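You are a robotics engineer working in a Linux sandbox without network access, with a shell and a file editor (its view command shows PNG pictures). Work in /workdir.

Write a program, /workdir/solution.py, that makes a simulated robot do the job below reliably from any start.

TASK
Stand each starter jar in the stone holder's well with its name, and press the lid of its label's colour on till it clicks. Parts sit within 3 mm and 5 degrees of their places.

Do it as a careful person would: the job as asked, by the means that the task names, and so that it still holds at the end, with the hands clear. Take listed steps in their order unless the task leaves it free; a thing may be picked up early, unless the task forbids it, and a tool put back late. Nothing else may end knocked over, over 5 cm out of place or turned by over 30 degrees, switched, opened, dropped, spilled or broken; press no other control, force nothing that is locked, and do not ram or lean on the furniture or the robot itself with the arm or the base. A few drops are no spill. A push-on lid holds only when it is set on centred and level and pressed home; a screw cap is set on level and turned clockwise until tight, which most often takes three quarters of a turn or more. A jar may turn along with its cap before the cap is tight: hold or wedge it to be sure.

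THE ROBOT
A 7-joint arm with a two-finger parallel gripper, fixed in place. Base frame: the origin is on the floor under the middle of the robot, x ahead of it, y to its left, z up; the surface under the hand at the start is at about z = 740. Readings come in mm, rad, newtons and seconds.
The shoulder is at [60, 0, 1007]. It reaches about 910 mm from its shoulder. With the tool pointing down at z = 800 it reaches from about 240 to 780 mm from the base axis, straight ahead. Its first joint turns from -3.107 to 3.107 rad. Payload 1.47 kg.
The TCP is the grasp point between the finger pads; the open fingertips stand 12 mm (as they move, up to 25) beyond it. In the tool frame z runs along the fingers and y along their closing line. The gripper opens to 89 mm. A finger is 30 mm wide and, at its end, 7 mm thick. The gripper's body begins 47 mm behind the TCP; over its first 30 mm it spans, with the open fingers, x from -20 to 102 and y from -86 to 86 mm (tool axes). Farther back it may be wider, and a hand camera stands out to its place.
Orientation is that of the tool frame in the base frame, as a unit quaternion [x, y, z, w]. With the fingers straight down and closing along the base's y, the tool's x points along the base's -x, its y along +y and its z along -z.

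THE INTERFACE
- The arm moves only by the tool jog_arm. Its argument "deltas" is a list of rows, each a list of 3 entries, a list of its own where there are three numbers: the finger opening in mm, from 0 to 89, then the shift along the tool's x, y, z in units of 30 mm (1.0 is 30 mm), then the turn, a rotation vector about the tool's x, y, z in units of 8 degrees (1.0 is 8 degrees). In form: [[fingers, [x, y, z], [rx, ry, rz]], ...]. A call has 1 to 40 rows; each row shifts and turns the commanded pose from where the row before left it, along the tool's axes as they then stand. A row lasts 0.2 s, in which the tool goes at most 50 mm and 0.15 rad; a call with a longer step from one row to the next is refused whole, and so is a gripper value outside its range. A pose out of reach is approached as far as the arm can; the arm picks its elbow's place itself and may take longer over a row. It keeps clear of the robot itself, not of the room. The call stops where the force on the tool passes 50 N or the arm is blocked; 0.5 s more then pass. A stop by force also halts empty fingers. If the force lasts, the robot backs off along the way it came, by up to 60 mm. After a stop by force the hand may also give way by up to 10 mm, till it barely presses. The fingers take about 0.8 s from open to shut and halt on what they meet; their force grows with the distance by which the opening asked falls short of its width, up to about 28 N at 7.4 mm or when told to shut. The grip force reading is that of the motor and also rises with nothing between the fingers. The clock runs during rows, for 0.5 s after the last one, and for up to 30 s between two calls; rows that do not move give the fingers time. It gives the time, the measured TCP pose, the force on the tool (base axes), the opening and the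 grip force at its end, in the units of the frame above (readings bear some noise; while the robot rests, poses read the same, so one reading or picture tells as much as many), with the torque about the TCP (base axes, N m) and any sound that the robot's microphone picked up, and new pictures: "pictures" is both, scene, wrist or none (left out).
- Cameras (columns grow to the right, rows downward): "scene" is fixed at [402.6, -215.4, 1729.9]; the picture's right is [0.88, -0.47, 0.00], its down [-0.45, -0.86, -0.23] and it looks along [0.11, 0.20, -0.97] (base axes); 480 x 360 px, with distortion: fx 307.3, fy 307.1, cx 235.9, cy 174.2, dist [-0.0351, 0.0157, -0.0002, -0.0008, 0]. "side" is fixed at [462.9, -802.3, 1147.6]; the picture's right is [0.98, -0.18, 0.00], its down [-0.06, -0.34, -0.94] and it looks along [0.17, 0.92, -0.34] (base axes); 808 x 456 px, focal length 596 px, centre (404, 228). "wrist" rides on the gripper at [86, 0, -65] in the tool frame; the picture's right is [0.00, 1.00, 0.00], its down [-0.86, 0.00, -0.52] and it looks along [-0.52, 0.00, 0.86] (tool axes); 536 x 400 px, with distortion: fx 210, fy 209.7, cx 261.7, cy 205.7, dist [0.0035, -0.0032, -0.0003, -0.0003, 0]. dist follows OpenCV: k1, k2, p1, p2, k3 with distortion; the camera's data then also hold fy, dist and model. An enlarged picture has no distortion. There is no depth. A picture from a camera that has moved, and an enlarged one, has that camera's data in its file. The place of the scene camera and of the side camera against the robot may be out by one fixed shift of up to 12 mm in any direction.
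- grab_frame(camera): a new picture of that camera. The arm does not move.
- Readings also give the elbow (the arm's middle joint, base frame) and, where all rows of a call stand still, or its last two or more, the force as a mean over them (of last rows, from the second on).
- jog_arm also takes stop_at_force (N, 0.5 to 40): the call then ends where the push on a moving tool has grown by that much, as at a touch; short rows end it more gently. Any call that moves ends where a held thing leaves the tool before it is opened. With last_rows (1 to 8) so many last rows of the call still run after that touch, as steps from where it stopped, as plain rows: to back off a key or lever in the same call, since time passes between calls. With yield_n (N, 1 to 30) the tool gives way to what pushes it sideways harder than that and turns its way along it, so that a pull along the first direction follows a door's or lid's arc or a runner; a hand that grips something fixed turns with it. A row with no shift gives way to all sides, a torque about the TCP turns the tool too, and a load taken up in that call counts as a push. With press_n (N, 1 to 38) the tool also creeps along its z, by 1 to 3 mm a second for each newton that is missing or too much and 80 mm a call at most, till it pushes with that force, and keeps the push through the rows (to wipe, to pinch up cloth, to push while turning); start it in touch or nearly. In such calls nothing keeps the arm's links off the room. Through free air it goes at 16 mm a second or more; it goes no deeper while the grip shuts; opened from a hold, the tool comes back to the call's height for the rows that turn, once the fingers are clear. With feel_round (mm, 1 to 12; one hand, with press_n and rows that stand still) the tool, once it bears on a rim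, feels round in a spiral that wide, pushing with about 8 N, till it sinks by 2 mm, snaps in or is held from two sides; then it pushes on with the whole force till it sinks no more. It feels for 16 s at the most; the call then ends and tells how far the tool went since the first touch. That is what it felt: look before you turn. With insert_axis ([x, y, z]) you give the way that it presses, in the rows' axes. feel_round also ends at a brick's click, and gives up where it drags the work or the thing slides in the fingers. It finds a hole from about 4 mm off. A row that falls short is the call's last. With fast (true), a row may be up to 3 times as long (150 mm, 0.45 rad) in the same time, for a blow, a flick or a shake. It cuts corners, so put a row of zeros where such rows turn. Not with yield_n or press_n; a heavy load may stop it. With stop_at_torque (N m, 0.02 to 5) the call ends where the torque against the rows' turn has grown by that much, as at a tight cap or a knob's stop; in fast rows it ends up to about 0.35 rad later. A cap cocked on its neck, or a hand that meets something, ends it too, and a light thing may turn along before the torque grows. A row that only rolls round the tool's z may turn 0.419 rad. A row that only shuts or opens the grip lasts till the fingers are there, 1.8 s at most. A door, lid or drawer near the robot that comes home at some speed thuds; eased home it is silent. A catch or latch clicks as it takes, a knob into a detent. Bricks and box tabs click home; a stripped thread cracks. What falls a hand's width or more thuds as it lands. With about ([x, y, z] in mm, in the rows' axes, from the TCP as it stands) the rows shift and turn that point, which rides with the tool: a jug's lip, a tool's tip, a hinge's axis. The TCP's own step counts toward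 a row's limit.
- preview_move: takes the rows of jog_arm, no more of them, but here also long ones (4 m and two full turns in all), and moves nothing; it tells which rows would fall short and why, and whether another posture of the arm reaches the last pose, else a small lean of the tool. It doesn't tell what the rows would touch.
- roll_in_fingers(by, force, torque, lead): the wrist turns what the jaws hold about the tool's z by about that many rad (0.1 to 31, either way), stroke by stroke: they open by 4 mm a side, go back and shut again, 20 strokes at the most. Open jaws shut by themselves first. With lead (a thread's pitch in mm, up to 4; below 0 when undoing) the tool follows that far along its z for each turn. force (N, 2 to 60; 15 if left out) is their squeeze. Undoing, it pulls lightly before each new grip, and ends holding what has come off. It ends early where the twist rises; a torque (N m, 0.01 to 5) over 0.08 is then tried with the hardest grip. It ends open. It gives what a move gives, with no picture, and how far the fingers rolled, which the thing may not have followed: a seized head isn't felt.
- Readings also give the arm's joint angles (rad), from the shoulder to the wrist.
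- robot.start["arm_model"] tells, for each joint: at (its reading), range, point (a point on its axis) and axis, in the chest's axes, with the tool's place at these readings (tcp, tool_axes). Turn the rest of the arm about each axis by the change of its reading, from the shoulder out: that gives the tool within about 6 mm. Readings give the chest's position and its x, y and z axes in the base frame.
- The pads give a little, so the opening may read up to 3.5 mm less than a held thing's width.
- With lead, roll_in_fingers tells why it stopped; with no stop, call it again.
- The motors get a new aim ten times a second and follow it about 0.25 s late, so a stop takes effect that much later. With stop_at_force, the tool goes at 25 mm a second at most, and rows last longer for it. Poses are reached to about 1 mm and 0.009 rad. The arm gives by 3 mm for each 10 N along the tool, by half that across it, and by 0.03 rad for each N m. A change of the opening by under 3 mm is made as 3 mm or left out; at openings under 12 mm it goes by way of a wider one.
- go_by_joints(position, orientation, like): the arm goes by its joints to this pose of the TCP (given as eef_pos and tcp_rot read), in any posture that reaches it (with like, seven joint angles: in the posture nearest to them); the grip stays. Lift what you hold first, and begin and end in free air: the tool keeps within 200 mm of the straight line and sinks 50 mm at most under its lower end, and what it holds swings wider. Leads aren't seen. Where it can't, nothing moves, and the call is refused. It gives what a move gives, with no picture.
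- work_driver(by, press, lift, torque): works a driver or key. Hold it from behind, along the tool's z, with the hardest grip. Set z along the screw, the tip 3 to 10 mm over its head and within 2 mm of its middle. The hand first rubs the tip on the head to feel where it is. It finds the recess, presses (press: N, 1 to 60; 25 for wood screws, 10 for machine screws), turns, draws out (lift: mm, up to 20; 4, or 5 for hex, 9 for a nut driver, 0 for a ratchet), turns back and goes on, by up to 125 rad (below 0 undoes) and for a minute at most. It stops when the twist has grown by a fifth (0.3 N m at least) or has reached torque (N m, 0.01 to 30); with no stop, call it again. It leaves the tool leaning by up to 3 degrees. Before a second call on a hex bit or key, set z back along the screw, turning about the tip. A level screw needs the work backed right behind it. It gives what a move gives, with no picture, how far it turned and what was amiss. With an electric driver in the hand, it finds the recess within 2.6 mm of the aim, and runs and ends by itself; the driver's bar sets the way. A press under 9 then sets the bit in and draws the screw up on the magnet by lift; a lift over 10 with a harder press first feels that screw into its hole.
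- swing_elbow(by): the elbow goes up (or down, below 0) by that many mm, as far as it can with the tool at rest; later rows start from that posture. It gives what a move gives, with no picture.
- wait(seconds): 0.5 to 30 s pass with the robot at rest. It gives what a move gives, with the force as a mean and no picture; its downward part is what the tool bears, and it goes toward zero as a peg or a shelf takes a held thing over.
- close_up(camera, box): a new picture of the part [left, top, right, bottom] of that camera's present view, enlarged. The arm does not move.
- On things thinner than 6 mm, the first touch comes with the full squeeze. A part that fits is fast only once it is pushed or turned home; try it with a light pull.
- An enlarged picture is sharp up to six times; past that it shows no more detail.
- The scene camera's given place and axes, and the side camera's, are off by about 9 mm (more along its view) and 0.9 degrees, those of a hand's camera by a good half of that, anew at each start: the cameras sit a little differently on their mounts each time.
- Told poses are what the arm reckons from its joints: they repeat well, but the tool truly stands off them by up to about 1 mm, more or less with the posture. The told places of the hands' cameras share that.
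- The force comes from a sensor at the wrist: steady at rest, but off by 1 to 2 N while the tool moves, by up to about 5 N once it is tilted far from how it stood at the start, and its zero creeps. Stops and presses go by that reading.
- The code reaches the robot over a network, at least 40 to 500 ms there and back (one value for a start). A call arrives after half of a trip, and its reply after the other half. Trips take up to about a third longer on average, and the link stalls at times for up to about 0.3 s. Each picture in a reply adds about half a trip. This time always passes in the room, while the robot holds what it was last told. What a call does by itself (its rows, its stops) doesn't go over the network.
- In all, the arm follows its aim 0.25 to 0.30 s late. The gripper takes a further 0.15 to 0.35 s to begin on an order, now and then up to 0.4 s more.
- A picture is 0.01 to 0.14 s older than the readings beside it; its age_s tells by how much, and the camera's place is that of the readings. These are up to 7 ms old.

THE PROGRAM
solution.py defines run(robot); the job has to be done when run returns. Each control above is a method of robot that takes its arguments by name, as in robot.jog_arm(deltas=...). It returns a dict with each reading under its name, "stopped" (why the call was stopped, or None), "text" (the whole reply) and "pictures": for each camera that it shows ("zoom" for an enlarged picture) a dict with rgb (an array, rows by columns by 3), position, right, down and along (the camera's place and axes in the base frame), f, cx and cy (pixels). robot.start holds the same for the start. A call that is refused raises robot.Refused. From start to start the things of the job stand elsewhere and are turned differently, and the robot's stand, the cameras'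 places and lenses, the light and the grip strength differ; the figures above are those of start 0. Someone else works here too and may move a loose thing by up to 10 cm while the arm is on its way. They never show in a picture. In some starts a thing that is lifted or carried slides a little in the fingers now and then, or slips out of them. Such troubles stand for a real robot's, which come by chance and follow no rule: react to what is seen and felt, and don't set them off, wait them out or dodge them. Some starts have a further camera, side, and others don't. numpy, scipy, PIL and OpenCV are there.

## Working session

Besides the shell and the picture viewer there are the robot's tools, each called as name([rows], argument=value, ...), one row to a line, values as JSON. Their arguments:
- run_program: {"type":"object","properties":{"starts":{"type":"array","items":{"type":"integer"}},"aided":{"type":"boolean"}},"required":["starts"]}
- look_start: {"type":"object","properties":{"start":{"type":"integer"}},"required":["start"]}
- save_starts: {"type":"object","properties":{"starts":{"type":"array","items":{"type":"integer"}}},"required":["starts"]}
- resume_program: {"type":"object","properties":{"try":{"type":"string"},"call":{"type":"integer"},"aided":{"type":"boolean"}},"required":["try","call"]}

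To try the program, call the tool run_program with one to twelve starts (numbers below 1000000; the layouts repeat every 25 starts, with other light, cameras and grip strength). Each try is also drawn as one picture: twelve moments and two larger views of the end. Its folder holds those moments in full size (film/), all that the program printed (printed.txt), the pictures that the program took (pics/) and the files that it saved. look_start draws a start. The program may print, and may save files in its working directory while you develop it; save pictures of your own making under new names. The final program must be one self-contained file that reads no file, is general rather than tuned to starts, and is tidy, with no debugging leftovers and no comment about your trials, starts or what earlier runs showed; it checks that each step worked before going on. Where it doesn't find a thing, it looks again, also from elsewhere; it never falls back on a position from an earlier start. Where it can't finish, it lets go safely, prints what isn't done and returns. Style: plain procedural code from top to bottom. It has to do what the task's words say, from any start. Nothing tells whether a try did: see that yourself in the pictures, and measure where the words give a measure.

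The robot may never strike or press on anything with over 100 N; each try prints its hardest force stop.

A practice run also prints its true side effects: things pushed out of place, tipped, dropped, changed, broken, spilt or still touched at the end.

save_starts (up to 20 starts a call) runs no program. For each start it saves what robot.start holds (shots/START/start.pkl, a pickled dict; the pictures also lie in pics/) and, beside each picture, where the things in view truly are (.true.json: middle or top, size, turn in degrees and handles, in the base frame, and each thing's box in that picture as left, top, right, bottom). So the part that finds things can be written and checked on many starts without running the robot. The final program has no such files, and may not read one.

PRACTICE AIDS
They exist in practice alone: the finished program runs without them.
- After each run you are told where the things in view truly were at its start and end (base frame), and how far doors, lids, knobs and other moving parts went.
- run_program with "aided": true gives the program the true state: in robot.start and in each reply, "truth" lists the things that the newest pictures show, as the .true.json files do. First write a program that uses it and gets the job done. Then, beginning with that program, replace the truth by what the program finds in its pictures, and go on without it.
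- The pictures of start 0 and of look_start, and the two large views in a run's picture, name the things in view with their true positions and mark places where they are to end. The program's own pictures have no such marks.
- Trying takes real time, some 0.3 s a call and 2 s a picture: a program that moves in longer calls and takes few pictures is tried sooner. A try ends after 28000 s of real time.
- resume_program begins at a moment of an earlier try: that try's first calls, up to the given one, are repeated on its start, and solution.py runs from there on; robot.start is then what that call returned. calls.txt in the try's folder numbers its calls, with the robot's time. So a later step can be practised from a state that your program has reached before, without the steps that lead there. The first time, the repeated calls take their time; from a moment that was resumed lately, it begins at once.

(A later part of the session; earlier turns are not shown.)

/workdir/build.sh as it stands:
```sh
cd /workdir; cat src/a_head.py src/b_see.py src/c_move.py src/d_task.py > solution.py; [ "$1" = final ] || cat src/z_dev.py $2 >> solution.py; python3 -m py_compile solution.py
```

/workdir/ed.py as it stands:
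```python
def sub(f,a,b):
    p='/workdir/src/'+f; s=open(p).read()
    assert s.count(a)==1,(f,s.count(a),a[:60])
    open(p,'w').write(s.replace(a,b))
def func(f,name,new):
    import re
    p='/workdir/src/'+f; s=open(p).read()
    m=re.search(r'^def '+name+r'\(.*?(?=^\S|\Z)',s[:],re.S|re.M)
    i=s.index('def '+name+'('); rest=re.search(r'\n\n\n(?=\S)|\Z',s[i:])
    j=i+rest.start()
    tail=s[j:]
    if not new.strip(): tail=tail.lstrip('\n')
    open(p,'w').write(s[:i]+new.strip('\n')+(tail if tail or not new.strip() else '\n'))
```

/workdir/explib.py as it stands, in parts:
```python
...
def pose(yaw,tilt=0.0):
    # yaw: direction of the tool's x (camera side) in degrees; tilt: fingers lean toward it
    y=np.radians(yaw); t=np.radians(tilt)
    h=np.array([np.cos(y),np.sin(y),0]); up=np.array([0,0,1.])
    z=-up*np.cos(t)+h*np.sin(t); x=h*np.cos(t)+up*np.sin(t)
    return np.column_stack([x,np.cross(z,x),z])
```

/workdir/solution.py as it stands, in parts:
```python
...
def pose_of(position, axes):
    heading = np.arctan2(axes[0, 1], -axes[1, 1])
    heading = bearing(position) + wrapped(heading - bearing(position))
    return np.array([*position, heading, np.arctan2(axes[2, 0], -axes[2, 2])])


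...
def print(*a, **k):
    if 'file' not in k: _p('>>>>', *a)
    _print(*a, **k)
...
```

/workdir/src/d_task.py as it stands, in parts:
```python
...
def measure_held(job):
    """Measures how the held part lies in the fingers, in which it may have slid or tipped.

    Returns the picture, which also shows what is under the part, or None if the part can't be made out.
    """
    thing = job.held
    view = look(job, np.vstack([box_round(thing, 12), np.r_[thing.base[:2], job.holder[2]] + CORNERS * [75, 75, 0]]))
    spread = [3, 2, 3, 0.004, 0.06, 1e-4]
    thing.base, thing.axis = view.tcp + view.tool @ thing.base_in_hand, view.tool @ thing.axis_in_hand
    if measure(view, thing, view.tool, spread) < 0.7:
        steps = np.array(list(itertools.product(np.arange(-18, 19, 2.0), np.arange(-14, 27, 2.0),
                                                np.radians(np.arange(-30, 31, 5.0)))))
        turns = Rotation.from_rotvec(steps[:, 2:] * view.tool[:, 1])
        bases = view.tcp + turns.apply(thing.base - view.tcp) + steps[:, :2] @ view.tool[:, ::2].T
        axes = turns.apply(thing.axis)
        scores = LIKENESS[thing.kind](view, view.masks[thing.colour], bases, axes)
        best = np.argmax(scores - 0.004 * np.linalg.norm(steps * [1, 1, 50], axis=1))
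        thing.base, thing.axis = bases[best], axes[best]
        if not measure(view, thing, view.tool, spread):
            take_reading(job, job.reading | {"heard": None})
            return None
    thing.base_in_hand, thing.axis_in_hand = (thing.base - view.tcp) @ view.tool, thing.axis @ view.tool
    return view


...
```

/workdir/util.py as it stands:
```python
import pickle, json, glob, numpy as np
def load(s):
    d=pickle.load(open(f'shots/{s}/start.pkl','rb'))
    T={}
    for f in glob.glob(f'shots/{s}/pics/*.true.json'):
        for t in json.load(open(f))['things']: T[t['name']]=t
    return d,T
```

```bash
        confirm_seated(job, thing)
    elif rank > 0:
        set_down(job)
    elif thing.kind == "jar":
        seat_jar(job, thing)
    else:
        seat_lid(job, thing)


def finish(job, thing):
    """Works on the thing until it is in its place, with a fresh look after each setback."""
    for _ in range(12):
        try:
            if job.held is not None:
                set_down(job)
            if job.in_doubt or thing.base is None:
                survey(job)
            if thing.base is None:
                break
            advance(job, thing)
        except (Setback, job.robot.Refused) as trouble:
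            print(f"Looking again: {trouble}.")
            job.in_doubt = True
        if thing.placed:
            return
    thing.given_up = True


def check_work(job):
    """Looks at the holder; what is not seen on its seat counts as loose again."""
    job.grip = WIDE_OPEN
    unseen = [thing for thing in job.things.values() if thing.placed]
    for side in ((0.0, 0.45, 280), (-1.2, 0.1, 300), (1.2, 0.1, 300)):
        view = look_at_holder(job, *side)
        shown = [thing for thing in unseen
                 if LIKENESS[thing.kind](view, view.masks[thing.colour], thing.base, UP) > GOOD_LIKENESS[thing.kind]]
        lidded = [thing.colour for thing in shown if thing.kind == "lid"]
        unseen = [t for t in unseen if t.colour not in lidded and not any(t is other for other in shown)]
        if not unseen:
            return
    for thing in unseen:
        thing.placed, thing.base = False, None


def withdraw(job):
    """Lowers what is still held onto whatever is under it, and takes the hand away."""
    if job.held is not None:
        feel_to(job, np.r_[job.pose[:2], job.table, job.pose[3:]], 3)
        let_go(job, 78)
    move(job, np.r_[job.pose[:2], max(job.pose[2], job.table + 220), job.pose[3:]], survey_pose(job, 0, 420, 300, 10))


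def run(robot):
    job = SimpleNamespace(robot=robot, lens=robot.start["pictures"]["wrist"], mount=np.zeros(6), gains=np.ones(3),
                          calibrated=False, in_doubt=True, table=740.0, holder=None, slots=COLOURS, leaflet=None,
                          grip=WIDE_OPEN, held=None, clicks=0)
    job.things = {(kind, colour): SimpleNamespace(kind=kind, colour=colour, base=None, axis=UP, placed=False,
                                                  given_up=False, dough=DOUGH_HEIGHT, dough_doubt=4.0)
                  for kind in ("lid", "jar") for colour in COLOURS}
    take_reading(job, robot.start)
    try:
        first = survey_pose(job, *SURVEY_STATIONS[0][0])
        take_reading(job, robot.go_by_joints(position=first[:3].tolist(), like=[first[3], -0.4, 0, 2.4, 0, 0.5, 0],
                                             orientation=Rotation.from_matrix(tool_axes(first)).as_quat().tolist()))
        for _ in range(3):
            for kind, colour in itertools.product(("jar", "lid"), COLOURS):
                thing = job.things[kind, colour]
                if not thing.placed and not thing.given_up and (kind == "jar" or job.things["jar", colour].placed):
                    finish(job, thing)
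            if not job.calibrated or job.held is not None:
                break
            done = sum(thing.placed for thing in job.things.values())
            check_work(job)
            if done == sum(thing.placed for thing in job.things.values()):
                break
    except (Setback, robot.Refused) as trouble:
        print(f"Stopping: {trouble}.")
    try:
        withdraw(job)
    except (Setback, robot.Refused) as trouble:
        print(f"The hand could not be taken away: {trouble}.")
    undone = [title(thing) for thing in job.things.values() if not thing.placed]
    print("Not in place: " + ", ".join(undone) + "." if undone else "All jars stand in their wells with their lids on.")
EOF
cat > e5.py <<'EOF'
from ed import *
sub('a_head.py','''WIDE_OPEN, RELEASE_OPENING = 89.0, 64.0
''','''WIDE_OPEN, RELEASE_OPENING, FINGER_HALF = 89.0, 64.0, 15.0
''')
sub('a_head.py','''GOOD_LIKENESS = {"jar": 0.35, "lid": 0.5}
''','''GOOD_LIKENESS = {"jar": 0.35, "lid": 0.5}

# Where the hand looks from, as azimuth, radius, height over the table and lean, in degrees and mm.
SURVEY_STATIONS = (
    ((-30, 480, 320, 40), (0, 480, 320, 40), (30, 480, 320, 40), (25, 400, 290, 10), (-25, 400, 290, 10)),
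    ((-32, 660, 300, 40), (-10, 660, 300, 40), (10, 660, 300, 40), (28, 640, 300, 40), (0, 420, 280, 10)),
    ((-40, 500, 300, 30), (-15, 540, 300, 50), (15, 540, 300, 50), (34, 460, 300, 25), (-12, 400, 290, 20)))
''')
sub('a_head.py','LID_SEAT = 70.0\n','LID_SEAT = 70.0\nJAR_WEIGHT, LID_WEIGHT = 1.7, 0.15\n')
sub('a_head.py','import itertools\n','import functools\nimport itertools\n')
sub('c_move.py','def hand_points(opening):','@functools.cache\ndef hand_points(opening):')
EOF
python3 e5.py && cat > src/z_dev.py <<'EOF'


# ================= development logging (not part of the final program)
import pickle as _pk, sys as _sys, traceback as _tb, time as _time
np.set_printoptions(precision=1, suppress=True, linewidth=200)
_LOG = open('dev.txt', 'w'); _J = {}; _REC = []; _HOOK = []
def _p(*a):
    print(*a, file=_LOG, flush=True)
_SKIP = ('t','eef_pos','tcp_rot','ft_force','mean force','ft_torque','opening','grasp_force','joint angles','elbow','chest position','chest axes',"joints allow a turn about the tool's z of")
class _Proxy:
    def __init__(s, r): s._r = r; s.start = r.start; s.n = 0; s.truth = {}; s.Refused = r.Refused; s.pic=0
    def __getattr__(s, name):
        f = getattr(s._r, name)
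        def call(**k):
            for h in _HOOK: h(name, k)
            s.n += 1
            r = f(**k)
            for t in r.get('truth') or []:
                o = s.truth.get(t['name']); h = _J.get('job') and _J['job'].held
                if h and _tname(h) == t['name']: t['held'] = True
                if o and 'centre' in t and 'held' not in t and (np.linalg.norm(np.subtract(t['centre'], o['centre'])) > 1.9 or abs(t.get('tilt', 0) - o.get('tilt', 0)) > 6):
                    _p(f"   {'..' if 'held' in o else '!!'} #{s.n} TRUTH {t['name']} {o['centre']} -> {t['centre']} tilt {t.get('tilt')}")
                s.truth[t['name']] = t
            if r.get('pictures') and 'job' in _J:
                j = _J['job']
                _REC.append(dict(what='pic', n=s.n, truth=r.get('truth'), mount=j.mount.copy(), gains=j.gains.copy(), holder=j.holder, leaflet=j.leaflet, table=j.table, things={k: dict(vars(t)) for k, t in j.things.items()}))
            if 'eef_pos' in r:
                extra = [l for l in r['text'].split('\n') if l.split(':')[0] not in _SKIP]
                opts = ''.join(f' {a[:4]}{b}' for a, b in k.items() if a in ('stop_at_force', 'press_n', 'feel_round'))
                _p(f"#{s.n} t{r['t']} {name[:3]}{len(k.get('deltas', []))}{opts} p{r['eef_pos']} F{r.get('mean force') or r['ft_force']} w{r['opening']} q{np.round(r['joint angles'], 1)}", ' | '.join(extra).replace('the force on the tool changed by as much as was asked', 'TOUCH').replace("; the commanded pose now lies on the row's line, as far along as the tool got", '')[:300])
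            return r
        return call
def _tname(t): return t.colour + ' lid' if t.kind == 'lid' else GRAINS[t.colour] + ' starter jar'
def _err(thing, base=None, axis=None):
    tr = _J['r'].truth.get(_tname(thing))
    if base is None: base, axis = thing.base, thing.axis
    return f"err{base + axis * HEIGHT[thing.kind] / 2 - tr['centre']} tt{tr['tilt']}" if tr and base is not None else ''
_measure, _fit = measure, fit_outline
def fit_outline(*a):
    r = _fit(*a); _J['fit'] = r[1]; return r
def measure(view, thing, frame, spread):
    before = (thing.base.copy(), thing.axis.copy(), thing.dough)
    ok = _measure(view, thing, frame, spread)
    _p(f"   #{_J['r'].n} meas {title(thing)} {ok > 0} {np.round(_J['fit'] * 100).astype(int)} base{thing.base} hand{(thing.base - view.tcp) @ view.tool} ax{thing.axis * 57.3} d{thing.dough:.1f} {_err(thing)}")
    _REC.append(dict(what='meas', n=_J['r'].n, kind=thing.kind, colour=thing.colour, before=before, after=(thing.base.copy(), thing.axis.copy(), thing.dough), ok=ok, frame=frame, spread=spread, doubt=thing.dough_doubt))
    return ok
def _wrap(name, show):
    f = globals()[name]
    def g(*a, **k):
        t = _time.process_time(); r = f(*a, **k); t = _time.process_time() - t
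        _p('   ' + name, show(a, r), f'({t:.1f}s)' if t > 2 else ''); return r
    globals()[name] = g
_take = take_reading
def take_reading(job, reading):
    _J['job'] = job; _take(job, reading)
_deg = np.array([1, 1, 1, 57.3, 57.3])
_wrap('calibrate', lambda a, r: f"{r:.2f} {a[0].mount * [1, 1, 1, 1e3, 1e3, 1e3]} {a[0].holder * [1, 1, 1, 57.3]} g{a[0].gains * 100}")
_wrap('spot_jars', lambda a, r: ' '.join(f"{c}{b}{_err(a[0].things['jar', c], b, UP)}" for c, b in r.items()))
_wrap('spot_lid', lambda a, r: f"{a[2]} {r[0]:.2f} {r[1]} {_err(a[0].things['lid', a[2]], r[1], UP) if r[1] is not None else ''}")
_wrap('spot_fallen', lambda a, r: f"{title(a[2])} {r[0]:.2f} {r[1]} {r[2] * 57.3} {_err(a[2], r[1], r[2]) if r[1] is not None else ''}")
_wrap('spot_leaflet', lambda a, r: None if r is None else r * [1, 1, 57.3])
_wrap('choose_grasp', lambda a, r: f"{title(a[1])} " + (f"rank{r[0]} {r[1] * _deg} {r[2]}" if r else 'None'))
_wrap('measure_holder', lambda a, r: f"{None if r is None else (r - a[0].holder) * [1, 1, 1, 57.3]} {_J['fit'].reshape(4, 5)[:, :4].sum() / 4:.1f}+{_J['fit'].reshape(4, 5)[:, 4].sum():.1f}")
_wrap('line_up', lambda a, r: r)
_wrap('locate', lambda a, r: r)
_wrap('pick_up', lambda a, r: f"{r:.2f}N")
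_wrap('free_spot', lambda a, r: r)
_wrap('check_work', lambda a, r: sum(t.placed for t in a[0].things.values()))
_wrap('find_route', lambda a, r: ' '.join('%.0f,%.0f,%.0f' % tuple(p[:3]) for i, p in enumerate(r) if i == 0 or (p != r[i - 1]).any()))
_print = print
def print(*a, **k):
    if 'file' not in k: _p('>>>>', *a)
    _print(*a, **k)
_run = run
def run(robot):
    _J['r'] = _Proxy(robot)
    try: _run(_J['r'])
    except Exception:
        _p(_tb.format_exc()); raise
    finally:
        _pk.dump(_REC, open('rec.pkl', 'wb'))
EOF
sh build.sh dev; python3 -m pyflakes solution.py 2>/dev/null | head; python3 --version; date
```

```text
Python 3.13.15
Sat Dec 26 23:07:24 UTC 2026
```

```bash
cd /workdir && cat > e6.py <<'EOF'
from ed import *
func('c_move.py','take_reading','''
def follow_hand(job):
    job.held.base = job.pose[:3] + job.axes @ job.held.base_in_hand
    job.held.axis = job.axes @ job.held.axis_in_hand


def take_reading(job, reading):
    job.reading, job.axes = reading, Rotation.from_quat(reading["tcp_rot"]).as_matrix()
    job.pose = pose_of(np.array(reading["eef_pos"], float), job.axes)
    job.clicks += "snap" in str(reading.get("heard"))
    if job.held is not None:
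        follow_hand(job)
''')
sub('d_task.py','''            take_reading(job, job.reading | {"heard": None})
''','''            follow_hand(job)
''')
sub('d_task.py','''    thing.base, thing.axis = view.tcp + view.tool @ thing.base_in_hand, view.tool @ thing.axis_in_hand
''','')
EOF
python3 e6.py; sh build.sh dev; cat > chk.py <<'EOF'
# names used but never defined, and functions never used
import ast,builtins,sys
src=open('solution.py').read().split('# ================= development')[0]; t=ast.parse(src)
defs=set(dir(builtins)); used=[]
for n in ast.walk(t):
    if isinstance(n,(ast.FunctionDef,ast.ClassDef)): defs.add(n.name)
    elif isinstance(n,ast.arg): defs.add(n.arg)
    elif isinstance(n,ast.alias): defs.add(n.asname or n.name)
    elif isinstance(n,ast.ExceptHandler) and n.name: defs.add(n.name)
    elif isinstance(n,ast.Name): (used.append if isinstance(n.ctx,ast.Load) else defs.add)(n.id)
print('undefined',set(used)-defs)
top={n.name for n in t.body if isinstance(n,ast.FunctionDef)}|{x.id for n in t.body if isinstance(n,ast.Assign) for x in ast.walk(n) if isinstance(x,ast.Name) and isinstance(x.ctx,ast.Store)}
print('unused',top-set(used)-{'run'}); print('long',[i+1 for i,l in enumerate(src.split('\n')) if len(l)>120], len(src.split('\n')),'lines')
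EOF
python3 chk.py
```

```text
undefined set()
unused set()
long [425, 435, 497, 727, 964, 1146] 1382 lines
```

run_program(starts=[1,7], aided=true)

```text
start 1: the program ran to its end; ended at 2177 s after 1735 calls; force stops 0; side effects: none; picture: runs/010_start1/film.png
truly, at the start (base frame, mm): jar holder middle [706.0, -62.0, 756.0], turned -94.0 degrees; rye starter jar middle [655.0, -324.0, 781.0], turned 155.0 degrees; wheat starter jar middle [551.0, -302.0, 781.0], turned 110.0 degrees; spelt starter jar middle [416.0, 118.0, 781.0], turned 134.0 degrees; barley starter jar middle [472.0, 19.0, 781.0], turned -150.0 degrees; red lid middle [527.0, 135.0, 748.0], turned -131.0 degrees; yellow lid middle [692.0, 249.0, 748.0], turned -157.0 degrees; green lid middle [663.0, -432.0, 748.0], turned 26.0 degrees; blue lid middle [520.0, -99.0, 748.0], turned -29.0 degrees
truly, at the end (base frame, mm): jar holder middle [706.0, -62.0, 756.0], turned -94.0 degrees; rye starter jar middle [726.0, 60.0, 793.0], turned -169.0 degrees; wheat starter jar middle [721.0, -21.0, 793.0], turned -174.0 degrees; spelt starter jar middle [715.0, -104.0, 793.0], turned 56.0 degrees; barley starter jar middle [710.0, -184.0, 793.0], turned 151.0 degrees; red lid middle [726.0, 60.0, 830.0], turned -92.0 degrees; yellow lid middle [692.0, 249.0, 748.0], turned -157.0 degrees; green lid middle [663.0, -432.0, 748.0], turned 26.0 degrees; blue lid middle [606.0, -151.0, 748.0], turned -43.0 degrees; leaflet middle [918.0, -16.0, 873.0], turned -91.0 degrees
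the red lid.
Looking again: the fingers did not get round the red lid.
Looking again: the red lid is not where it was.
Looking again: the fingers did not get round the red lid.
Looking again: the red lid is not where it was.
Looking again: the red lid is not where it was.
Looking again: the fingers did not get round the red lid.
Looking again: the fingers did not get round the yellow lid.
Looking again: the fingers did not get round the yellow lid.
Looking again: the fingers did not get round the yellow lid.
Looking again: the fingers did not get round the yellow lid.
Looking again: the fingers did not get round the yellow lid.
Looking again: the fingers did not get round the yellow lid.
Looking again: the fingers did not get round the yellow lid.
Looking again: the fingers did not get round the yellow lid.
Looking again: the fingers did not get round the yellow lid.
Looking again: the fingers did not get round the yellow lid.
Looking again: the fingers did not get round the yellow lid.
Looking again: the fingers did not get round the yellow lid.
Looking again: the fingers did not get round the green lid.
Looking again: the fingers did not get round the green lid.
Looking again: the fingers did not get round the green lid.
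Looking again: the fingers did not get round the green lid.
Looking again: the fingers did not get round the green lid.
Looking again: the fingers did not get round the green lid.
Looking again: the fingers did not get round the green lid.
Looking again: the fingers did not get round the green lid.
Looking again: the fingers did not get round the green lid.
Looking again: the fingers did not get round the green lid.
Looking again: the fingers did not get round the green lid.
Looking again: the fingers did not get round the green lid.
Looking again: the blue lid does not go onto its seat.
Looking again: the blue lid slipped out of the fingers.
Looking again: the blue lid does not go onto its seat.
Looking again: the blue lid does not go onto its seat.
Looking again: the blue lid does not go onto its seat.
Looking again: the blue lid does not go onto its seat.
Looking again: the blue lid does not go onto its seat.
Looking again: the blue lid does not go onto its seat.
Looking again: the blue lid does not go onto its seat.
Looking again: the blue lid does not go onto its seat.
Looking again: the blue lid does not go onto its seat.
Looking again: the blue lid does not go onto its seat.
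Not in place: red lid, yellow lid, green lid, blue lid.

start 7: the program ran to its end; ended at 3295 s after 1507 calls; force stops 0; side effects: none; picture: runs/010_start7/film.png
truly, at the start (base frame, mm): jar holder middle [646.0, -13.0, 756.0], turned 83.0 degrees; rye starter jar middle [581.0, -313.0, 781.0], turned 13.0 degrees; wheat starter jar middle [589.0, -420.0, 781.0], turned -116.0 degrees; spelt starter jar middle [409.0, 54.0, 781.0], turned 26.0 degrees; barley starter jar middle [791.0, 217.0, 781.0], turned 50.0 degrees; red lid middle [640.0, 376.0, 748.0], turned -112.0 degrees; yellow lid middle [562.0, 217.0, 748.0], turned 115.0 degrees; green lid middle [795.0, -343.0, 748.0], turned 172.0 degrees; blue lid middle [506.0, 14.0, 748.0], turned 84.0 degrees
truly, at the end (base frame, mm): jar holder middle [646.0, -13.0, 756.0], turned 83.0 degrees; rye starter jar middle [620.0, -134.0, 793.0], turned 31.0 degrees; wheat starter jar middle [630.0, -52.0, 793.0], turned -36.0 degrees; spelt starter jar middle [639.0, 29.0, 793.0], turned 61.0 degrees; barley starter jar middle [649.0, 110.0, 793.0], turned 84.0 degrees; red lid middle [620.0, -134.0, 830.0], turned 152.0 degrees; yellow lid middle [630.0, -52.0, 830.0], turned 157.0 degrees; green lid middle [639.0, 29.0, 830.0], turned -132.0 degrees; blue lid middle [649.0, 110.0, 830.0], turned 92.0 degrees
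 no room to take the rye jar.
Looking again: there is no room to take the rye jar.
Looking again: there is no room to take the rye jar.
Looking again: there is no room to take the rye jar.
Looking again: there is no room to take the rye jar.
Looking again: there is no room to take the rye jar.
Looking again: there is no room to take the rye jar.
Looking again: there is no room to take the rye jar.
Looking again: there is no room to take the rye jar.
Looking again: there is no room to take the wheat jar.
Looking again: there is no room to take the wheat jar.
Looking again: there is no room to take the wheat jar.
Looking again: there is no room to take the wheat jar.
Looking again: there is no room to take the wheat jar.
Looking again: there is no room to take the wheat jar.
Looking again: there is no room to take the wheat jar.
Looking again: there is no room to take the wheat jar.
Looking again: there is no room to take the wheat jar.
Looking again: there is no room to take the wheat jar.
Looking again: there is no room to take the wheat jar.
Looking again: there is no room to take the wheat jar.
Looking again: there is no room to take the spelt jar.
Looking again: there is no room to take the spelt jar.
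Looking again: there is no room to take the spelt jar.
Looking again: there is no room to take the spelt jar.
Looking again: there is no room to take the spelt jar.
Looking again: there is no room to take the spelt jar.
Looking again: there is no room to take the spelt jar.
Looking again: there is no room to take the spelt jar.
Looking again: there is no room to take the spelt jar.
Looking again: there is no room to take the spelt jar.
Looking again: there is no room to take the spelt jar.
Looking again: there is no room to take the spelt jar.
Looking again: the barley jar is not where it was.
Looking again: there is no room to take the barley jar.
Looking again: the barley jar is not where it was.
Looking again: the barley jar is not where it was.
Looking again: the barley jar is not where it was.
Looking again: the barley jar is not where it was.
Looking again: the barley jar is not where it was.
Looking again: there is no room to take the barley jar.
Looking again: the barley jar is not where it was.
Looking again: the barley jar is not where it was.
Looking again: the barley jar is not where it was.
Looking again: there is no room to take the barley jar.
Not in place: red lid, yellow lid, green lid, blue lid, rye jar, wheat jar, spelt jar, barley jar.
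```

```bash
cd /workdir; grep -B14 -m1 ">>>>" runs/010_start1/dev.txt | cut -c1-170; echo; grep -B8 -m1 "round the yellow" runs/010_start1/dev.txt | cut -c1-170; echo;  grep -B12 -m1 "blue lid does not" runs/010_start1/dev.txt | cut -c1-170; echo; grep -B14 -m1 ">>>>" runs/010_start7/dev.txt | cut -c1-170
```

```text
   locate True 
#20 t41.1 jog1 p[655.6, -324.6, 879.0] F[0.0, 0.1, -0.1] w78.0 q[-0.6  0.8  0.2  1.1 -0.2  1.2  0.1] 
#21 t45.7 jog20 stop5 p[655.6, -324.6, 798.5] F[-0.1, 0.2, 0.0] w78.0 q[-0.6  0.9  0.2  1.1 -0.2  1.1  0.1] 
   #22 meas rye jar True [86 94 97] base[ 655.  -325.2  739.2] hand[ 0.   0.2 59.1] ax[ 0.   0.  57.3] d50.6 err[ 0.  -1.2 -0.8] tt0
#23 t46.9 wai0 p[655.7, -324.5, 798.8] F[-0.21, 0.21, 0.08] w78.0 q[-0.6  0.9  0.2  1.1 -0.2  1.1  0.1] 
#24 t49.2 jog2 p[655.6, -324.7, 798.9] F[-0.18, 0.15, 0.17] w53.9 q[-0.6  0.9  0.2  1.1 -0.2  1.1  0.1] 
#25 t50.2 jog1 p[655.5, -324.4, 808.8] F[-0.1, 0.0, -1.0] w53.9 q[-0.6  0.9  0.2  1.1 -0.2  1.1  0.1] 
#26 t51.2 wai0 p[655.6, -324.3, 808.7] F[-0.07, 0.33, -1.85] w53.9 q[-0.6  0.9  0.2  1.1 -0.2  1.1  0.1] 
   pick_up 1.93N 
   find_route 656,-324,809 656,-324,848 690,-133,848 725,58,848 
#27 t54.6 jog27 p[680.7, -183.1, 848.2] F[-0.2, -0.2, 0.2] w0.0 q[-0.5  0.7  0.3  1.3 -0.2  1.1  0.1] stopped in row 12: the held thing left the tool; the commanded pose 
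   .. #28 TRUTH rye starter jar [664.0, -302.0, 785.0] -> [667.0, -313.0, 781.0] tilt 0
#28 t56.4 jog2 p[680.8, -183.3, 848.1] F[-0.12, 0.16, 0.06] w63.5 q[-0.5  0.7  0.3  1.3 -0.2  1.1  0.1] 
#29 t57.8 jog4 p[680.4, -182.5, 907.5] F[-0.3, 0.4, -0.3] w63.5 q[-0.5  0.7  0.3  1.3 -0.2  1.2  0.1] 
>>>> Looking again: the rye jar slipped out of the fingers.

   find_route 422,-170,1028 422,-170,854 557,39,854 692,247,854 692,247,844 
#317 t555.6 jog24 p[623.5, 137.9, 855.9] F[-0.9, 0.5, 0.6] w77.7 q[ 0.1  1.3  1.2  0.5  2.  -1.6 -2.8] out of reach, approached as far as the arm can: row 19 (row 19: the
   #318 meas yellow lid True [100 100] base[692.1 247.7 739.4] hand[ 79.9 -98.  120.2] ax[ 0.   0.  57.3] d52.5 err[ 0.1 -1.3 -0.6] tt0
   locate True 
#319 t557.5 jog6 p[622.4, 140.0, 855.2] F[-1.1, 0.5, 0.5] w77.7 q[ 0.   1.4  1.4  0.5  1.8 -1.6 -2.7] out of reach, approached as far as the arm can: row 1 (row 1: joint 
#320 t558.5 jog40 stop5 p[621.7, 141.7, 852.8] F[-0.8, 0.9, 0.7] w77.7 q[ 0.   1.4  1.5  0.6  1.7 -1.6 -2.7] out of reach, approached as far as the arm can: row 2 (row 2:
#322 t559.6 jog2 p[621.8, 141.8, 853.0] F[-0.88, 0.72, 0.58] w77.7 q[ 0.   1.4  1.5  0.6  1.7 -1.6 -2.7] 
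#323 t560.5 jog4 p[620.9, 141.8, 874.8] F[-0.9, 0.4, 0.5] w77.7 q[ 0.   1.4  1.5  0.5  1.7 -1.7 -2.8] out of reach, approached as far as the arm can: row 2 (row 2: joint 
>>>> Looking again: the fingers did not get round the yellow lid.

#799 t1310.7 jog7 p[618.9, -148.3, 821.6] F[-1.4, -0.2, 0.1] w54.8 q[-0.4  1.5  1.5  0.5  1.7 -1.6 -2.5] out of reach, approached as far as the arm can: row 1 (row 1: joi
   #800 meas blue lid True [ 94 100] base[ 618.4 -148.5  797.7] hand[-1.1 -0.3 23.7] ax[ 0.1  0.6 57.3] d52.5 err[-0.5 -0.4 -1.3] tt1
#801 t1311.6 jog7 p[619.0, -149.0, 822.6] F[-1.6, -0.2, 0.0] w54.8 q[-0.4  1.5  1.5  0.5  1.7 -1.6 -2.5] out of reach, approached as far as the arm can: row 1 (row 1: joi
   #802 meas blue lid True [ 96 100] base[ 618.9 -149.2  798.8] hand[-1.3 -0.3 23.8] ax[ 0.1  0.6 57.3] d52.5 err[-0.1 -1.2 -1.2] tt2
#803 t1312.5 jog7 p[618.9, -149.1, 822.6] F[-1.7, -0.2, 0.0] w54.8 q[-0.4  1.5  1.5  0.5  1.7 -1.6 -2.5] out of reach, approached as far as the arm can: row 1 (row 1: joi
   #804 meas blue lid True [ 92 100] base[ 618.8 -149.3  798.8] hand[-1.2 -0.3 23.8] ax[-0.   0.6 57.3] d52.5 err[-0.2 -1.2 -1.2] tt2
#805 t1313.5 jog7 p[619.5, -149.1, 823.9] F[-1.6, -0.3, 0.4] w54.8 q[-0.5  1.5  1.5  0.5  1.6 -1.6 -2.5] out of reach, approached as far as the arm can: row 1 (row 1: joi
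   #806 meas blue lid True [ 92 100] base[ 619.1 -149.5  799.2] hand[-1.2 -0.3 23.7] ax[-0.2  0.7 57.3] d52.5 err[ 0.1 -0.4 -1.8] tt2
#807 t1314.4 jog7 p[619.5, -149.0, 823.4] F[-1.5, -0.1, 0.1] w54.8 q[-0.5  1.5  1.6  0.5  1.6 -1.6 -2.5] out of reach, approached as far as the arm can: row 1 (row 1: joi
   #808 meas blue lid True [ 90 100] base[ 619.3 -149.4  799.1] hand[-1.1 -0.3 23.8] ax[-0.2  0.7 57.3] d52.5 err[-0.7 -1.3 -0.9] tt2
   line_up [ 91.1 -36.3   0. ] 
#809 t1315.5 jog26 stop4 p[621.0, -149.6, 822.1] F[-1.5, -0.3, 0.0] w54.8 q[-0.5  1.5  1.6  0.5  1.6 -1.6 -2.5] out of reach, approached as far as the arm can: row 2 (row
>>>> Looking again: the blue lid does not go onto its seat.

#111 t197.9 jog40 p[563.6, -25.8, 874.2] F[-0.1, -0.1, 0.2] w54.9 q[ 0.   0.2 -0.1  2.1  0.   0.9  0.7] 
#112 t200.3 jog8 p[618.4, -133.3, 876.3] F[-0.4, -0.3, -0.3] w54.9 q[-0.1  0.4 -0.2  1.7  0.1  1.   0.8] 
   #113 meas red lid True [ 79 100] base[ 618.9 -133.8  852.3] hand[-0.1 -0.1 24.1] ax[-0.1 -0.1 57.3] d52.5 err[-0.1  0.2 -1.7] tt0
   measure_holder [-0.1  0.1  0.1  0.1] 3.8+0.6 
   #113 meas rye jar True [59 81 81] base[ 619.3 -134.   750.1] hand[ -0.9  -0.  126.3] ax[ 0.   0.  57.3] d50.3 err[ 0.3  0.  -1.9] tt0
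#114 t201.7 jog1 p[619.3, -133.2, 860.7] F[-0.2, -0.3, 0.3] w54.9 q[-0.1  0.5 -0.2  1.8  0.1  0.9  0.8] 
   #115 meas red lid True [ 83 100] base[ 619.3 -133.8  835.6] hand[-0.1 -0.1 24.1] ax[-0.  -0.4 57.3] d52.5 err[ 0.3  0.2 -2.4] tt0
   line_up [ 0.  -0.2  0. ] 
#116 t204.1 jog7 stop4 p[619.2, -132.9, 845.7] F[-0.3, -0.2, 0.7] w54.9 q[-0.1  0.5 -0.2  1.8  0.1  0.9  0.8] stopped in row 6: TOUCH
#117 t206.4 jog8 pres25 p[620.5, -134.2, 841.9] F[-7.58, 1.26, 19.22] w54.9 q[-0.1  0.5 -0.2  1.8  0.1  0.9  0.8] heard: snap
#118 t209.2 jog2 p[620.4, -134.2, 842.1] F[-0.32, -0.07, 0.19] w63.7 q[-0.1  0.5 -0.2  1.8  0.1  0.9  0.8] 
#119 t210.7 jog4 p[619.3, -133.5, 885.8] F[-0.4, -0.5, 0.1] w63.7 q[-0.1  0.4 -0.2  1.7  0.1  1.   0.8] 
   #120 meas red lid False [40 50] base[ 620.3 -126.1  814.8] hand[-7.8 -4.7 70.8] ax[ -8.5 -42.3  37.8] d52.5 err[ -0.8   2.  -10. ] tt0
   locate False 
>>>> Looking again: the red lid has not stayed on its seat.
```

```bash
cd /workdir && python3 - <<'EOF'
import re
L=open('runs/010_start1/dev.txt').read().split('\n')
for i,l in enumerate(L):
    m=re.search(r'q\[(.*?)\]',l)
    if m and float(m.group(1).split()[5])<-0.2:
        print('\n'.join(x[:200] for x in L[i-12:i+8])); break
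for l in L:
    if 'out of reach' in l: print(l[l.index('out of reach'):]); break
EOF
grep -E "TRUTH|slipped|left the" runs/010_start1/dev.txt | cut -c1-150 | head -20; grep -A12 -m1 "rye jar slipped" runs/010_start1/dev.txt | cut -c1-200 | tail -3
```

```text
   #124 meas rye jar True [64 47 78] base[725.1  58.6 751.3] hand[  0.9  -0.6 123.1] ax[ 0.   0.  57.3] d50.2 err[-0.9 -1.4 -0.7] tt0
#125 t217.9 jog1 p[725.5, 58.9, 862.1] F[-0.7, 0.2, 0.4] w54.8 q[-0.1  0.8  0.4  1.2 -0.3  1.2 -0.7] 
   #126 meas red lid True [100  91] base[724.9  58.5 837.5] hand[ 0.1 -0.4 24.1] ax[ 0.5  0.6 57.3] d52.5 err[-1.1 -1.5 -0.5] tt0
   line_up [ 0.2  0.2 -0. ] 
#127 t219.9 jog7 stop4 p[725.6, 59.2, 846.9] F[-1.0, 0.0, 1.1] w54.8 q[-0.1  0.9  0.4  1.2 -0.3  1.2 -0.7] stopped in row 7: TOUCH
#128 t222.1 jog8 pres25 p[726.4, 59.5, 845.8] F[-10.08, -1.58, 19.59] w54.8 q[-0.1  0.9  0.4  1.2 -0.3  1.2 -0.7] heard: snap
#129 t224.3 jog2 p[726.2, 59.6, 845.9] F[-0.75, -0.03, 0.48] w63.5 q[-0.1  0.8  0.4  1.2 -0.3  1.2 -0.7] 
#130 t225.7 jog4 p[725.5, 59.8, 887.8] F[-0.6, 0.2, 0.0] w63.5 q[-0.1  0.8  0.4  1.1 -0.3  1.3 -0.7] 
   #131 meas red lid True [42 53] base[723.4  50.6 817.7] hand[-7.3  3.1 70.2] ax[ 7.8 40.7 39.6] d52.5 err[-1.6 -3.7 -6.8] tt0
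   locate True 
>>>> Looking again: the red lid has not stayed on its seat.
   find_route 601,-90,888 476,-240,888 476,-240,1059 
#132 t232.8 jog25 p[476.5, -241.3, 1058.8] F[-0.3, -0.1, 0.2] w88.4 q[-2.3  0.3  2.   1.9  2.6 -0.7 -2.6] 
   find_route 508,-121,1059 540,0,1059 540,0,1059 
#134 t235.8 jog11 p[540.2, 0.3, 1058.9] F[-0.9, 0.0, 0.1] w88.4 q[-1.7  0.3  2.   2.   2.5 -0.7 -2.5] 
   find_route 508,120,1059 476,240,1059 476,240,1059 
#136 t238.9 jog11 p[474.0, 239.6, 1058.9] F[-0.6, 0.3, 0.2] w88.4 q[-1.2  0.3  2.   1.9  2.5 -0.7 -2.6] 
   find_route 474,240,1059 474,240,1029 448,204,1029 423,169,1029 
#138 t242.1 jog12 p[422.8, 169.3, 1028.9] F[-0.8, 0.3, 0.2] w88.4 q[-0.7  0.5  1.6  1.8  2.6 -1.3 -2.6] 
   find_route 423,0,1029 423,-169,1029 423,-169,1029 
out of reach, approached as far as the arm can: row 15 (row 15: joint 6, 7 at its end (1 is at the shoulder); short by 15.0 mm and 0.035 rad)
#27 t54.6 jog27 p[680.7, -183.1, 848.2] F[-0.2, -0.2, 0.2] w0.0 q[-0.5  0.7  0.3  1.3 -0.2  1.1  0.1] stopped in row 12: the held thing left the tool;
   .. #28 TRUTH rye starter jar [664.0, -302.0, 785.0] -> [667.0, -313.0, 781.0] tilt 0
>>>> Looking again: the rye jar slipped out of the fingers.
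#835 t1362.0 jog25 p[590.6, -192.2, 793.2] F[-1.5, -0.4, -0.3] w0.0 q[-0.7  1.4  1.2  0.8  2.  -1.5 -2.5] stopped in row 7: the held thing left the to
>>>> Looking again: the blue lid slipped out of the fingers.
   .. #1733 TRUTH blue lid [617.0, -152.0, 778.0] -> [606.0, -151.0, 748.0] tilt 0
#38 t75.9 jog15 p[423.0, -169.0, 1028.8] F[0.1, 0.4, -0.1] w88.4 q[-0.5 -0.4  0.   2.3  0.   1.1 -0. ] 
   spot_leaflet [821.5 -17.   -1. ] 
   spot_jars yellow[ 550.7 -304.3  739.3]err[-0.3 -2.3 -0.7] tt0 red[ 665.5 -313.5  739.3]err[-1.5 -0.5 -0.7] tt0 blue[472.2  17.4 739.3]err[ 0.2 -1.6 -0.7] tt0 green[414.1 115.5 739.3]err[-1.9 -2.5 -
```

```bash
cd /workdir && python3 - <<'EOF'
import util,numpy as np
np.set_printoptions(precision=2,suppress=True,linewidth=200)
st,_=util.load(0); m=st['arm_model']
for j in m['joints'] if 'joints' in m else m: print(j)
print({k:v for k,v in m.items() if k!='joints'} if isinstance(m,dict) else '')
EOF
grep -E "choose_grasp" runs/009_start2/dev.txt; grep -A14 -m1 "choose_grasp green lid" runs/009_start2/dev.txt | grep "^#" | cut -c1-150;  grep -A24 -m1 "choose_grasp green lid" runs/009_start2/dev.txt | grep "^#" | tail -7| cut -c1-150
```

```text
at
range
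point
axis
slides
tcp
tool_axes
{'at': [0.84509, -0.05376, 0.02129, 1.89421, -0.00122, 1.30236, -2.27539], 'range': [[-3.05433, 3.05433], [-2.02458, 2.05949], [-3.05433, 3.05433], [-0.05236, 3.15905], [-3.05433, 3.05433], [-1.65806, 3.10669], [-3.05433, 3.05433]], 'point': [[60.0, 0.0, 0.0], [60.0, 0.0, 0.0], [49.6, -11.8, 292.6], [83.5, 28.2, 295.4], [310.7, 295.5, 278.8], [310.7, 295.5, 278.8], [359.9, 353.1, 181.7]], 'axis': [[0.0, 0.0, 1.0], [-0.7481, 0.6636, 0.0], [-0.0356, -0.0402, 0.9986], [-0.762, 0.6475, -0.0011], [0.6244, 0.7343, -0.2664], [-0.7622, 0.6473, -0.0023], [0.0009, -0.0025, -1.0]], 'slides': [False, False, False, False, False, False, False], 'tcp': [360.1, 352.8, 31.9], 'tool_axes': [[-1.0, -0.0005, -0.0009], [-0.0005, 1.0, -0.0025], [0.0009, -0.0025, -1.0]]}
   choose_grasp rye jar [ 698.9 -247.9  799.1  -21.2    0. ] (78.0, True)
   choose_grasp wheat jar [ 634.1 -367.9  799.1  -32.7    0. ] (78.0, True)
   choose_grasp spelt jar [617.3 121.2 799.1  12.3   0. ] (78.0, True)
   choose_grasp barley jar [800.7 304.5 799.1  22.4  25. ] (78.0, False)
   choose_grasp barley jar [684.6 215.7 799.1  19.1   0. ] (78.0, True)
   choose_grasp red lid [526.2 182.2 763.5  21.4   0. ] (78.0, True)
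   choose_grasp yellow lid [653.7 345.7 763.5  30.2   0. ] (78.0, True)
   choose_grasp green lid [ 839.8 -334.3  767.7  -23.2   45. ] (78.0, False)
   choose_grasp green lid [ 681.1 -225.5  763.5  -20.     0. ] (78.0, True)
   choose_grasp blue lid [ 583.5 -273.4  763.5  -27.6    0. ] (78.0, True)
#134 t248.4 jog15  p[839.9, -334.6, 826.5] F[0.0, 0.7, 0.4] w77.5 q[-0.4  1.2 -0.1  1.   0.2  0.2 -0.1]  
#136 t250.3 jog2  p[841.0, -335.1, 797.0] F[-0.1, 0.7, 1.9] w77.5 q[-0.4  1.3 -0.1  0.9  0.2  0.2 -0.1]  
#137 t252.8 jog8 {'stop_at_force': 5} p[836.7, -335.2, 762.4] F[-0.2, 0.5, 0.3] w77.5 q[-0.4  1.3 -0.1  0.9  0.2  0.2 -0.1]  
#139 t255.8 jog2  p[837.1, -335.9, 766.3] F[-0.63, 1.1, 2.95] w54.7 q[-0.4  1.3 -0.1  0.9  0.2  0.2 -0.1]  
#140 t256.9 jog1  p[836.6, -335.7, 774.3] F[-0.3, 0.5, 0.2] w54.7 q[-0.4  1.3 -0.1  0.9  0.2  0.2 -0.1]  
#142 t261.4 jog15  p[673.4, -224.4, 782.3] F[-0.1, 0.4, -0.1] w54.7 q[-0.4  0.7  0.   2.   0.2 -0.1 -0.2]  
#144 t263.0 jog1  p[675.3, -224.7, 777.8] F[-0.1, 0.2, 0.0] w54.7 q[-0.3  0.7  0.   2.   0.2 -0.1 -0.2]  
#145 t264.7 jog8 {'stop_at_force': 3} p[675.8, -224.1, 771.7] F[-0.3, 0.6, 0.8] w54.7 q[-0.3  0.7  0.   2.   0.2 -0.1 -0.2] stopped in row 3: TOUCH 
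#144 t263.0 jog1  p[675.3, -224.7, 777.8] F[-0.1, 0.2, 0.0] w54.7 q[-0.3  0.7  0.   2.   0.2 -0.1 -0.2]  
#145 t264.7 jog8 {'stop_at_force': 3} p[675.8, -224.1, 771.7] F[-0.3, 0.6, 0.8] w54.7 q[-0.3  0.7  0.   2.   0.2 -0.1 -0.2] stopped in row 3: TOUCH 
#146 t266.5 jog2  p[675.8, -224.2, 771.7] F[-0.09, 0.41, 0.23] w78.0 q[-0.3  0.7  0.   2.   0.2 -0.1 -0.2]  
#147 t268.2 jog4  p[676.0, -224.5, 827.1] F[0.0, 0.4, 0.0] w78.0 q[-0.3  0.6 -0.   2.   0.2 -0.  -0.2]  
#148 t271.7 jog11  p[680.2, -225.5, 823.0] F[0.1, -0.1, -0.1] w78.0 q[-0.3  0.8 -0.1  1.3  0.1  1.1 -0.1]  
#150 t274.3 jog2  p[679.9, -225.0, 788.4] F[-0.1, 0.1, -0.1] w78.0 q[-0.3  0.9 -0.1  1.3  0.1  1.  -0.1]  
#151 t277.3 jog7 {'stop_at_force': 5} p[677.9, -224.5, 762.9] F[0.0, 0.0, 0.0] w78.0 q[-0.3  0.9 -0.1  1.3  0.1  0.9 -0.1]  
```

```bash
cd /workdir && ls && cat src/a_head.py && cat build.sh
```

```text
__pycache__
build.sh
cal0.pkl
cal6.pkl
chk.py
col1.py
dev_survey.py
e1.py
e2.py
e3.py
e4.py
e5.py
e6.py
ed.py
explib.py
geo1.py
geo2.py
grip.py
mont.py
ov.py
pics
rp.py
runs
shots
showlog.py
solution.py
src
src_v1
start0
t_cal.py
t_col.py
t_jar.py
t_survey.py
tab.py
util.py
"""Stand each starter jar in its well of the stone holder and press its lid on.

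Everything is found with the wrist camera, whose mount is calibrated on the holder's labels.
Lengths are in mm and angles in rad. A hand pose is (x, y, z, heading, lean): heading is the
direction in which the camera stands out, lean tips the fingers toward that side.
"""
import functools
import itertools
from types import SimpleNamespace

import cv2
import numpy as np
from scipy.ndimage import map_coordinates
from scipy.optimize import least_squares
from scipy.spatial.transform import Rotation

UP = np.array([0.0, 0.0, 1.0])
CORNERS = np.array(list(itertools.product((-1, 1), repeat=3)))
COLOURS = ("red", "yellow", "green", "blue")
GRAINS = {"red": "rye", "yellow": "wheat", "green": "spelt", "blue": "barley"}

# The parts. Heights count from a part's underside.
RADIUS = {"jar": 27.2, "lid": 27.5}
HEIGHT = {"jar": 82.0, "lid": 16.0}
BAND_LOW, BAND_HIGH = 26.8, 44.8
DOUGH_RADIUS, DOUGH_HEIGHT = 24.2, 52.5
LID_SEAT = 70.0
JAR_WEIGHT, LID_WEIGHT = 1.7, 0.15
HOLDER_SIZE = np.array([340.0, 110.0, 32.0])
WELL_PITCH, WELL_OFFSET, WELL_RADIUS, WELL_DEPTH = 82.0, 12.0, 27.8, 20.0
LABEL_OFFSET, LABEL_HALF, LABEL_RISE = -37.0, np.array([31.9, 11.9]), 0.9
LEAFLET_WIDTH, LEAFLET_DEPTH, LEAFLET_HEIGHT, LEAFLET_LEAN = 420.0, 195.0, 265.0, np.radians(30)

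# The robot.
SHOULDER = np.array([60.0, 0.0, 1007.0])
TABLE_REACH = 1020.0
ARM_LENGTH, WRIST_BACK, WRIST_ASIDE = 648.8, 247.0, 76.0
CAMERA_PLACE = np.array([86.3, 0.0, -64.1])
CAMERA_AXES = np.array([[0.0, -0.8558, -0.5173], [1.0, 0.0, 0.0], [0.0, -0.5173, 0.8558]])
WIDE_OPEN, RELEASE_OPENING, FINGER_HALF = 89.0, 64.0, 15.0
LEAST_LEAN, MOST_LEAN = np.radians(-35), np.radians(60)
JAR_GRASP_HEIGHT = 60.0
CARRY_HEIGHT = {"jar": 46.0, "lid": 18.0}
GOOD_LIKENESS = {"jar": 0.35, "lid": 0.5}

# Where the hand looks from, as azimuth, radius, height over the table and lean, in degrees and mm.
SURVEY_STATIONS = (
    ((-30, 480, 320, 40), (0, 480, 320, 40), (30, 480, 320, 40), (25, 400, 290, 10), (-25, 400, 290, 10)),
    ((-32, 660, 300, 40), (-10, 660, 300, 40), (10, 660, 300, 40), (28, 640, 300, 40), (0, 420, 280, 10)),
    ((-40, 500, 300, 30), (-15, 540, 300, 50), (15, 540, 300, 50), (34, 460, 300, 25), (-12, 400, 290, 20)))


class Setback(Exception):
    """A step did not work out; the job goes on from a fresh look."""


def unit(vectors):
    return vectors / np.maximum(np.linalg.norm(vectors, axis=-1, keepdims=True), 1e-9)


def level(angle):
    return np.array([np.cos(angle), np.sin(angle), 0.0])


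def turned(angle):
    return np.column_stack([level(angle), level(angle + np.pi / 2), UP])


def wrapped(angle):
    return (angle + np.pi) % (2 * np.pi) - np.pi


def bearing(point):
    return np.arctan2(point[1] - SHOULDER[1], point[0] - SHOULDER[0])


def tool_axes(pose):
    out, lean = level(pose[3]), pose[4]
    x, z = out * np.cos(lean) + UP * np.sin(lean), out * np.sin(lean) - UP * np.cos(lean)
    return np.column_stack([x, np.cross(z, x), z])


def pose_of(position, axes):
    heading = np.arctan2(axes[0, 1], -axes[1, 1])
    heading = bearing(position) + wrapped(heading - bearing(position))
    return np.array([*position, heading, np.arctan2(axes[2, 0], -axes[2, 2])])


def shifted(pose, shift):
    return pose + np.r_[shift, 0.0, 0.0]


def middle_of(thing):
    return thing.base + thing.axis * HEIGHT[thing.kind] / 2


def half_extent(kind, axes):
    """How far a jar or lid with these axes reaches from its middle along x, y and z."""
    return np.abs(axes) * HEIGHT[kind] / 2 + RADIUS[kind] * np.sqrt(np.maximum(1 - axes ** 2, 0))


def box_round(thing, margin):
    return middle_of(thing) + CORNERS * (half_extent(thing.kind, thing.axis) + margin)


def title(thing):
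    return f"{GRAINS[thing.colour]} jar" if thing.kind == "jar" else f"{thing.colour} lid"


cd /workdir; cat src/a_head.py src/b_see.py src/c_move.py src/d_task.py > solution.py; [ "$1" = final ] || cat src/z_dev.py $2 >> solution.py; python3 -m py_compile solution.py
```

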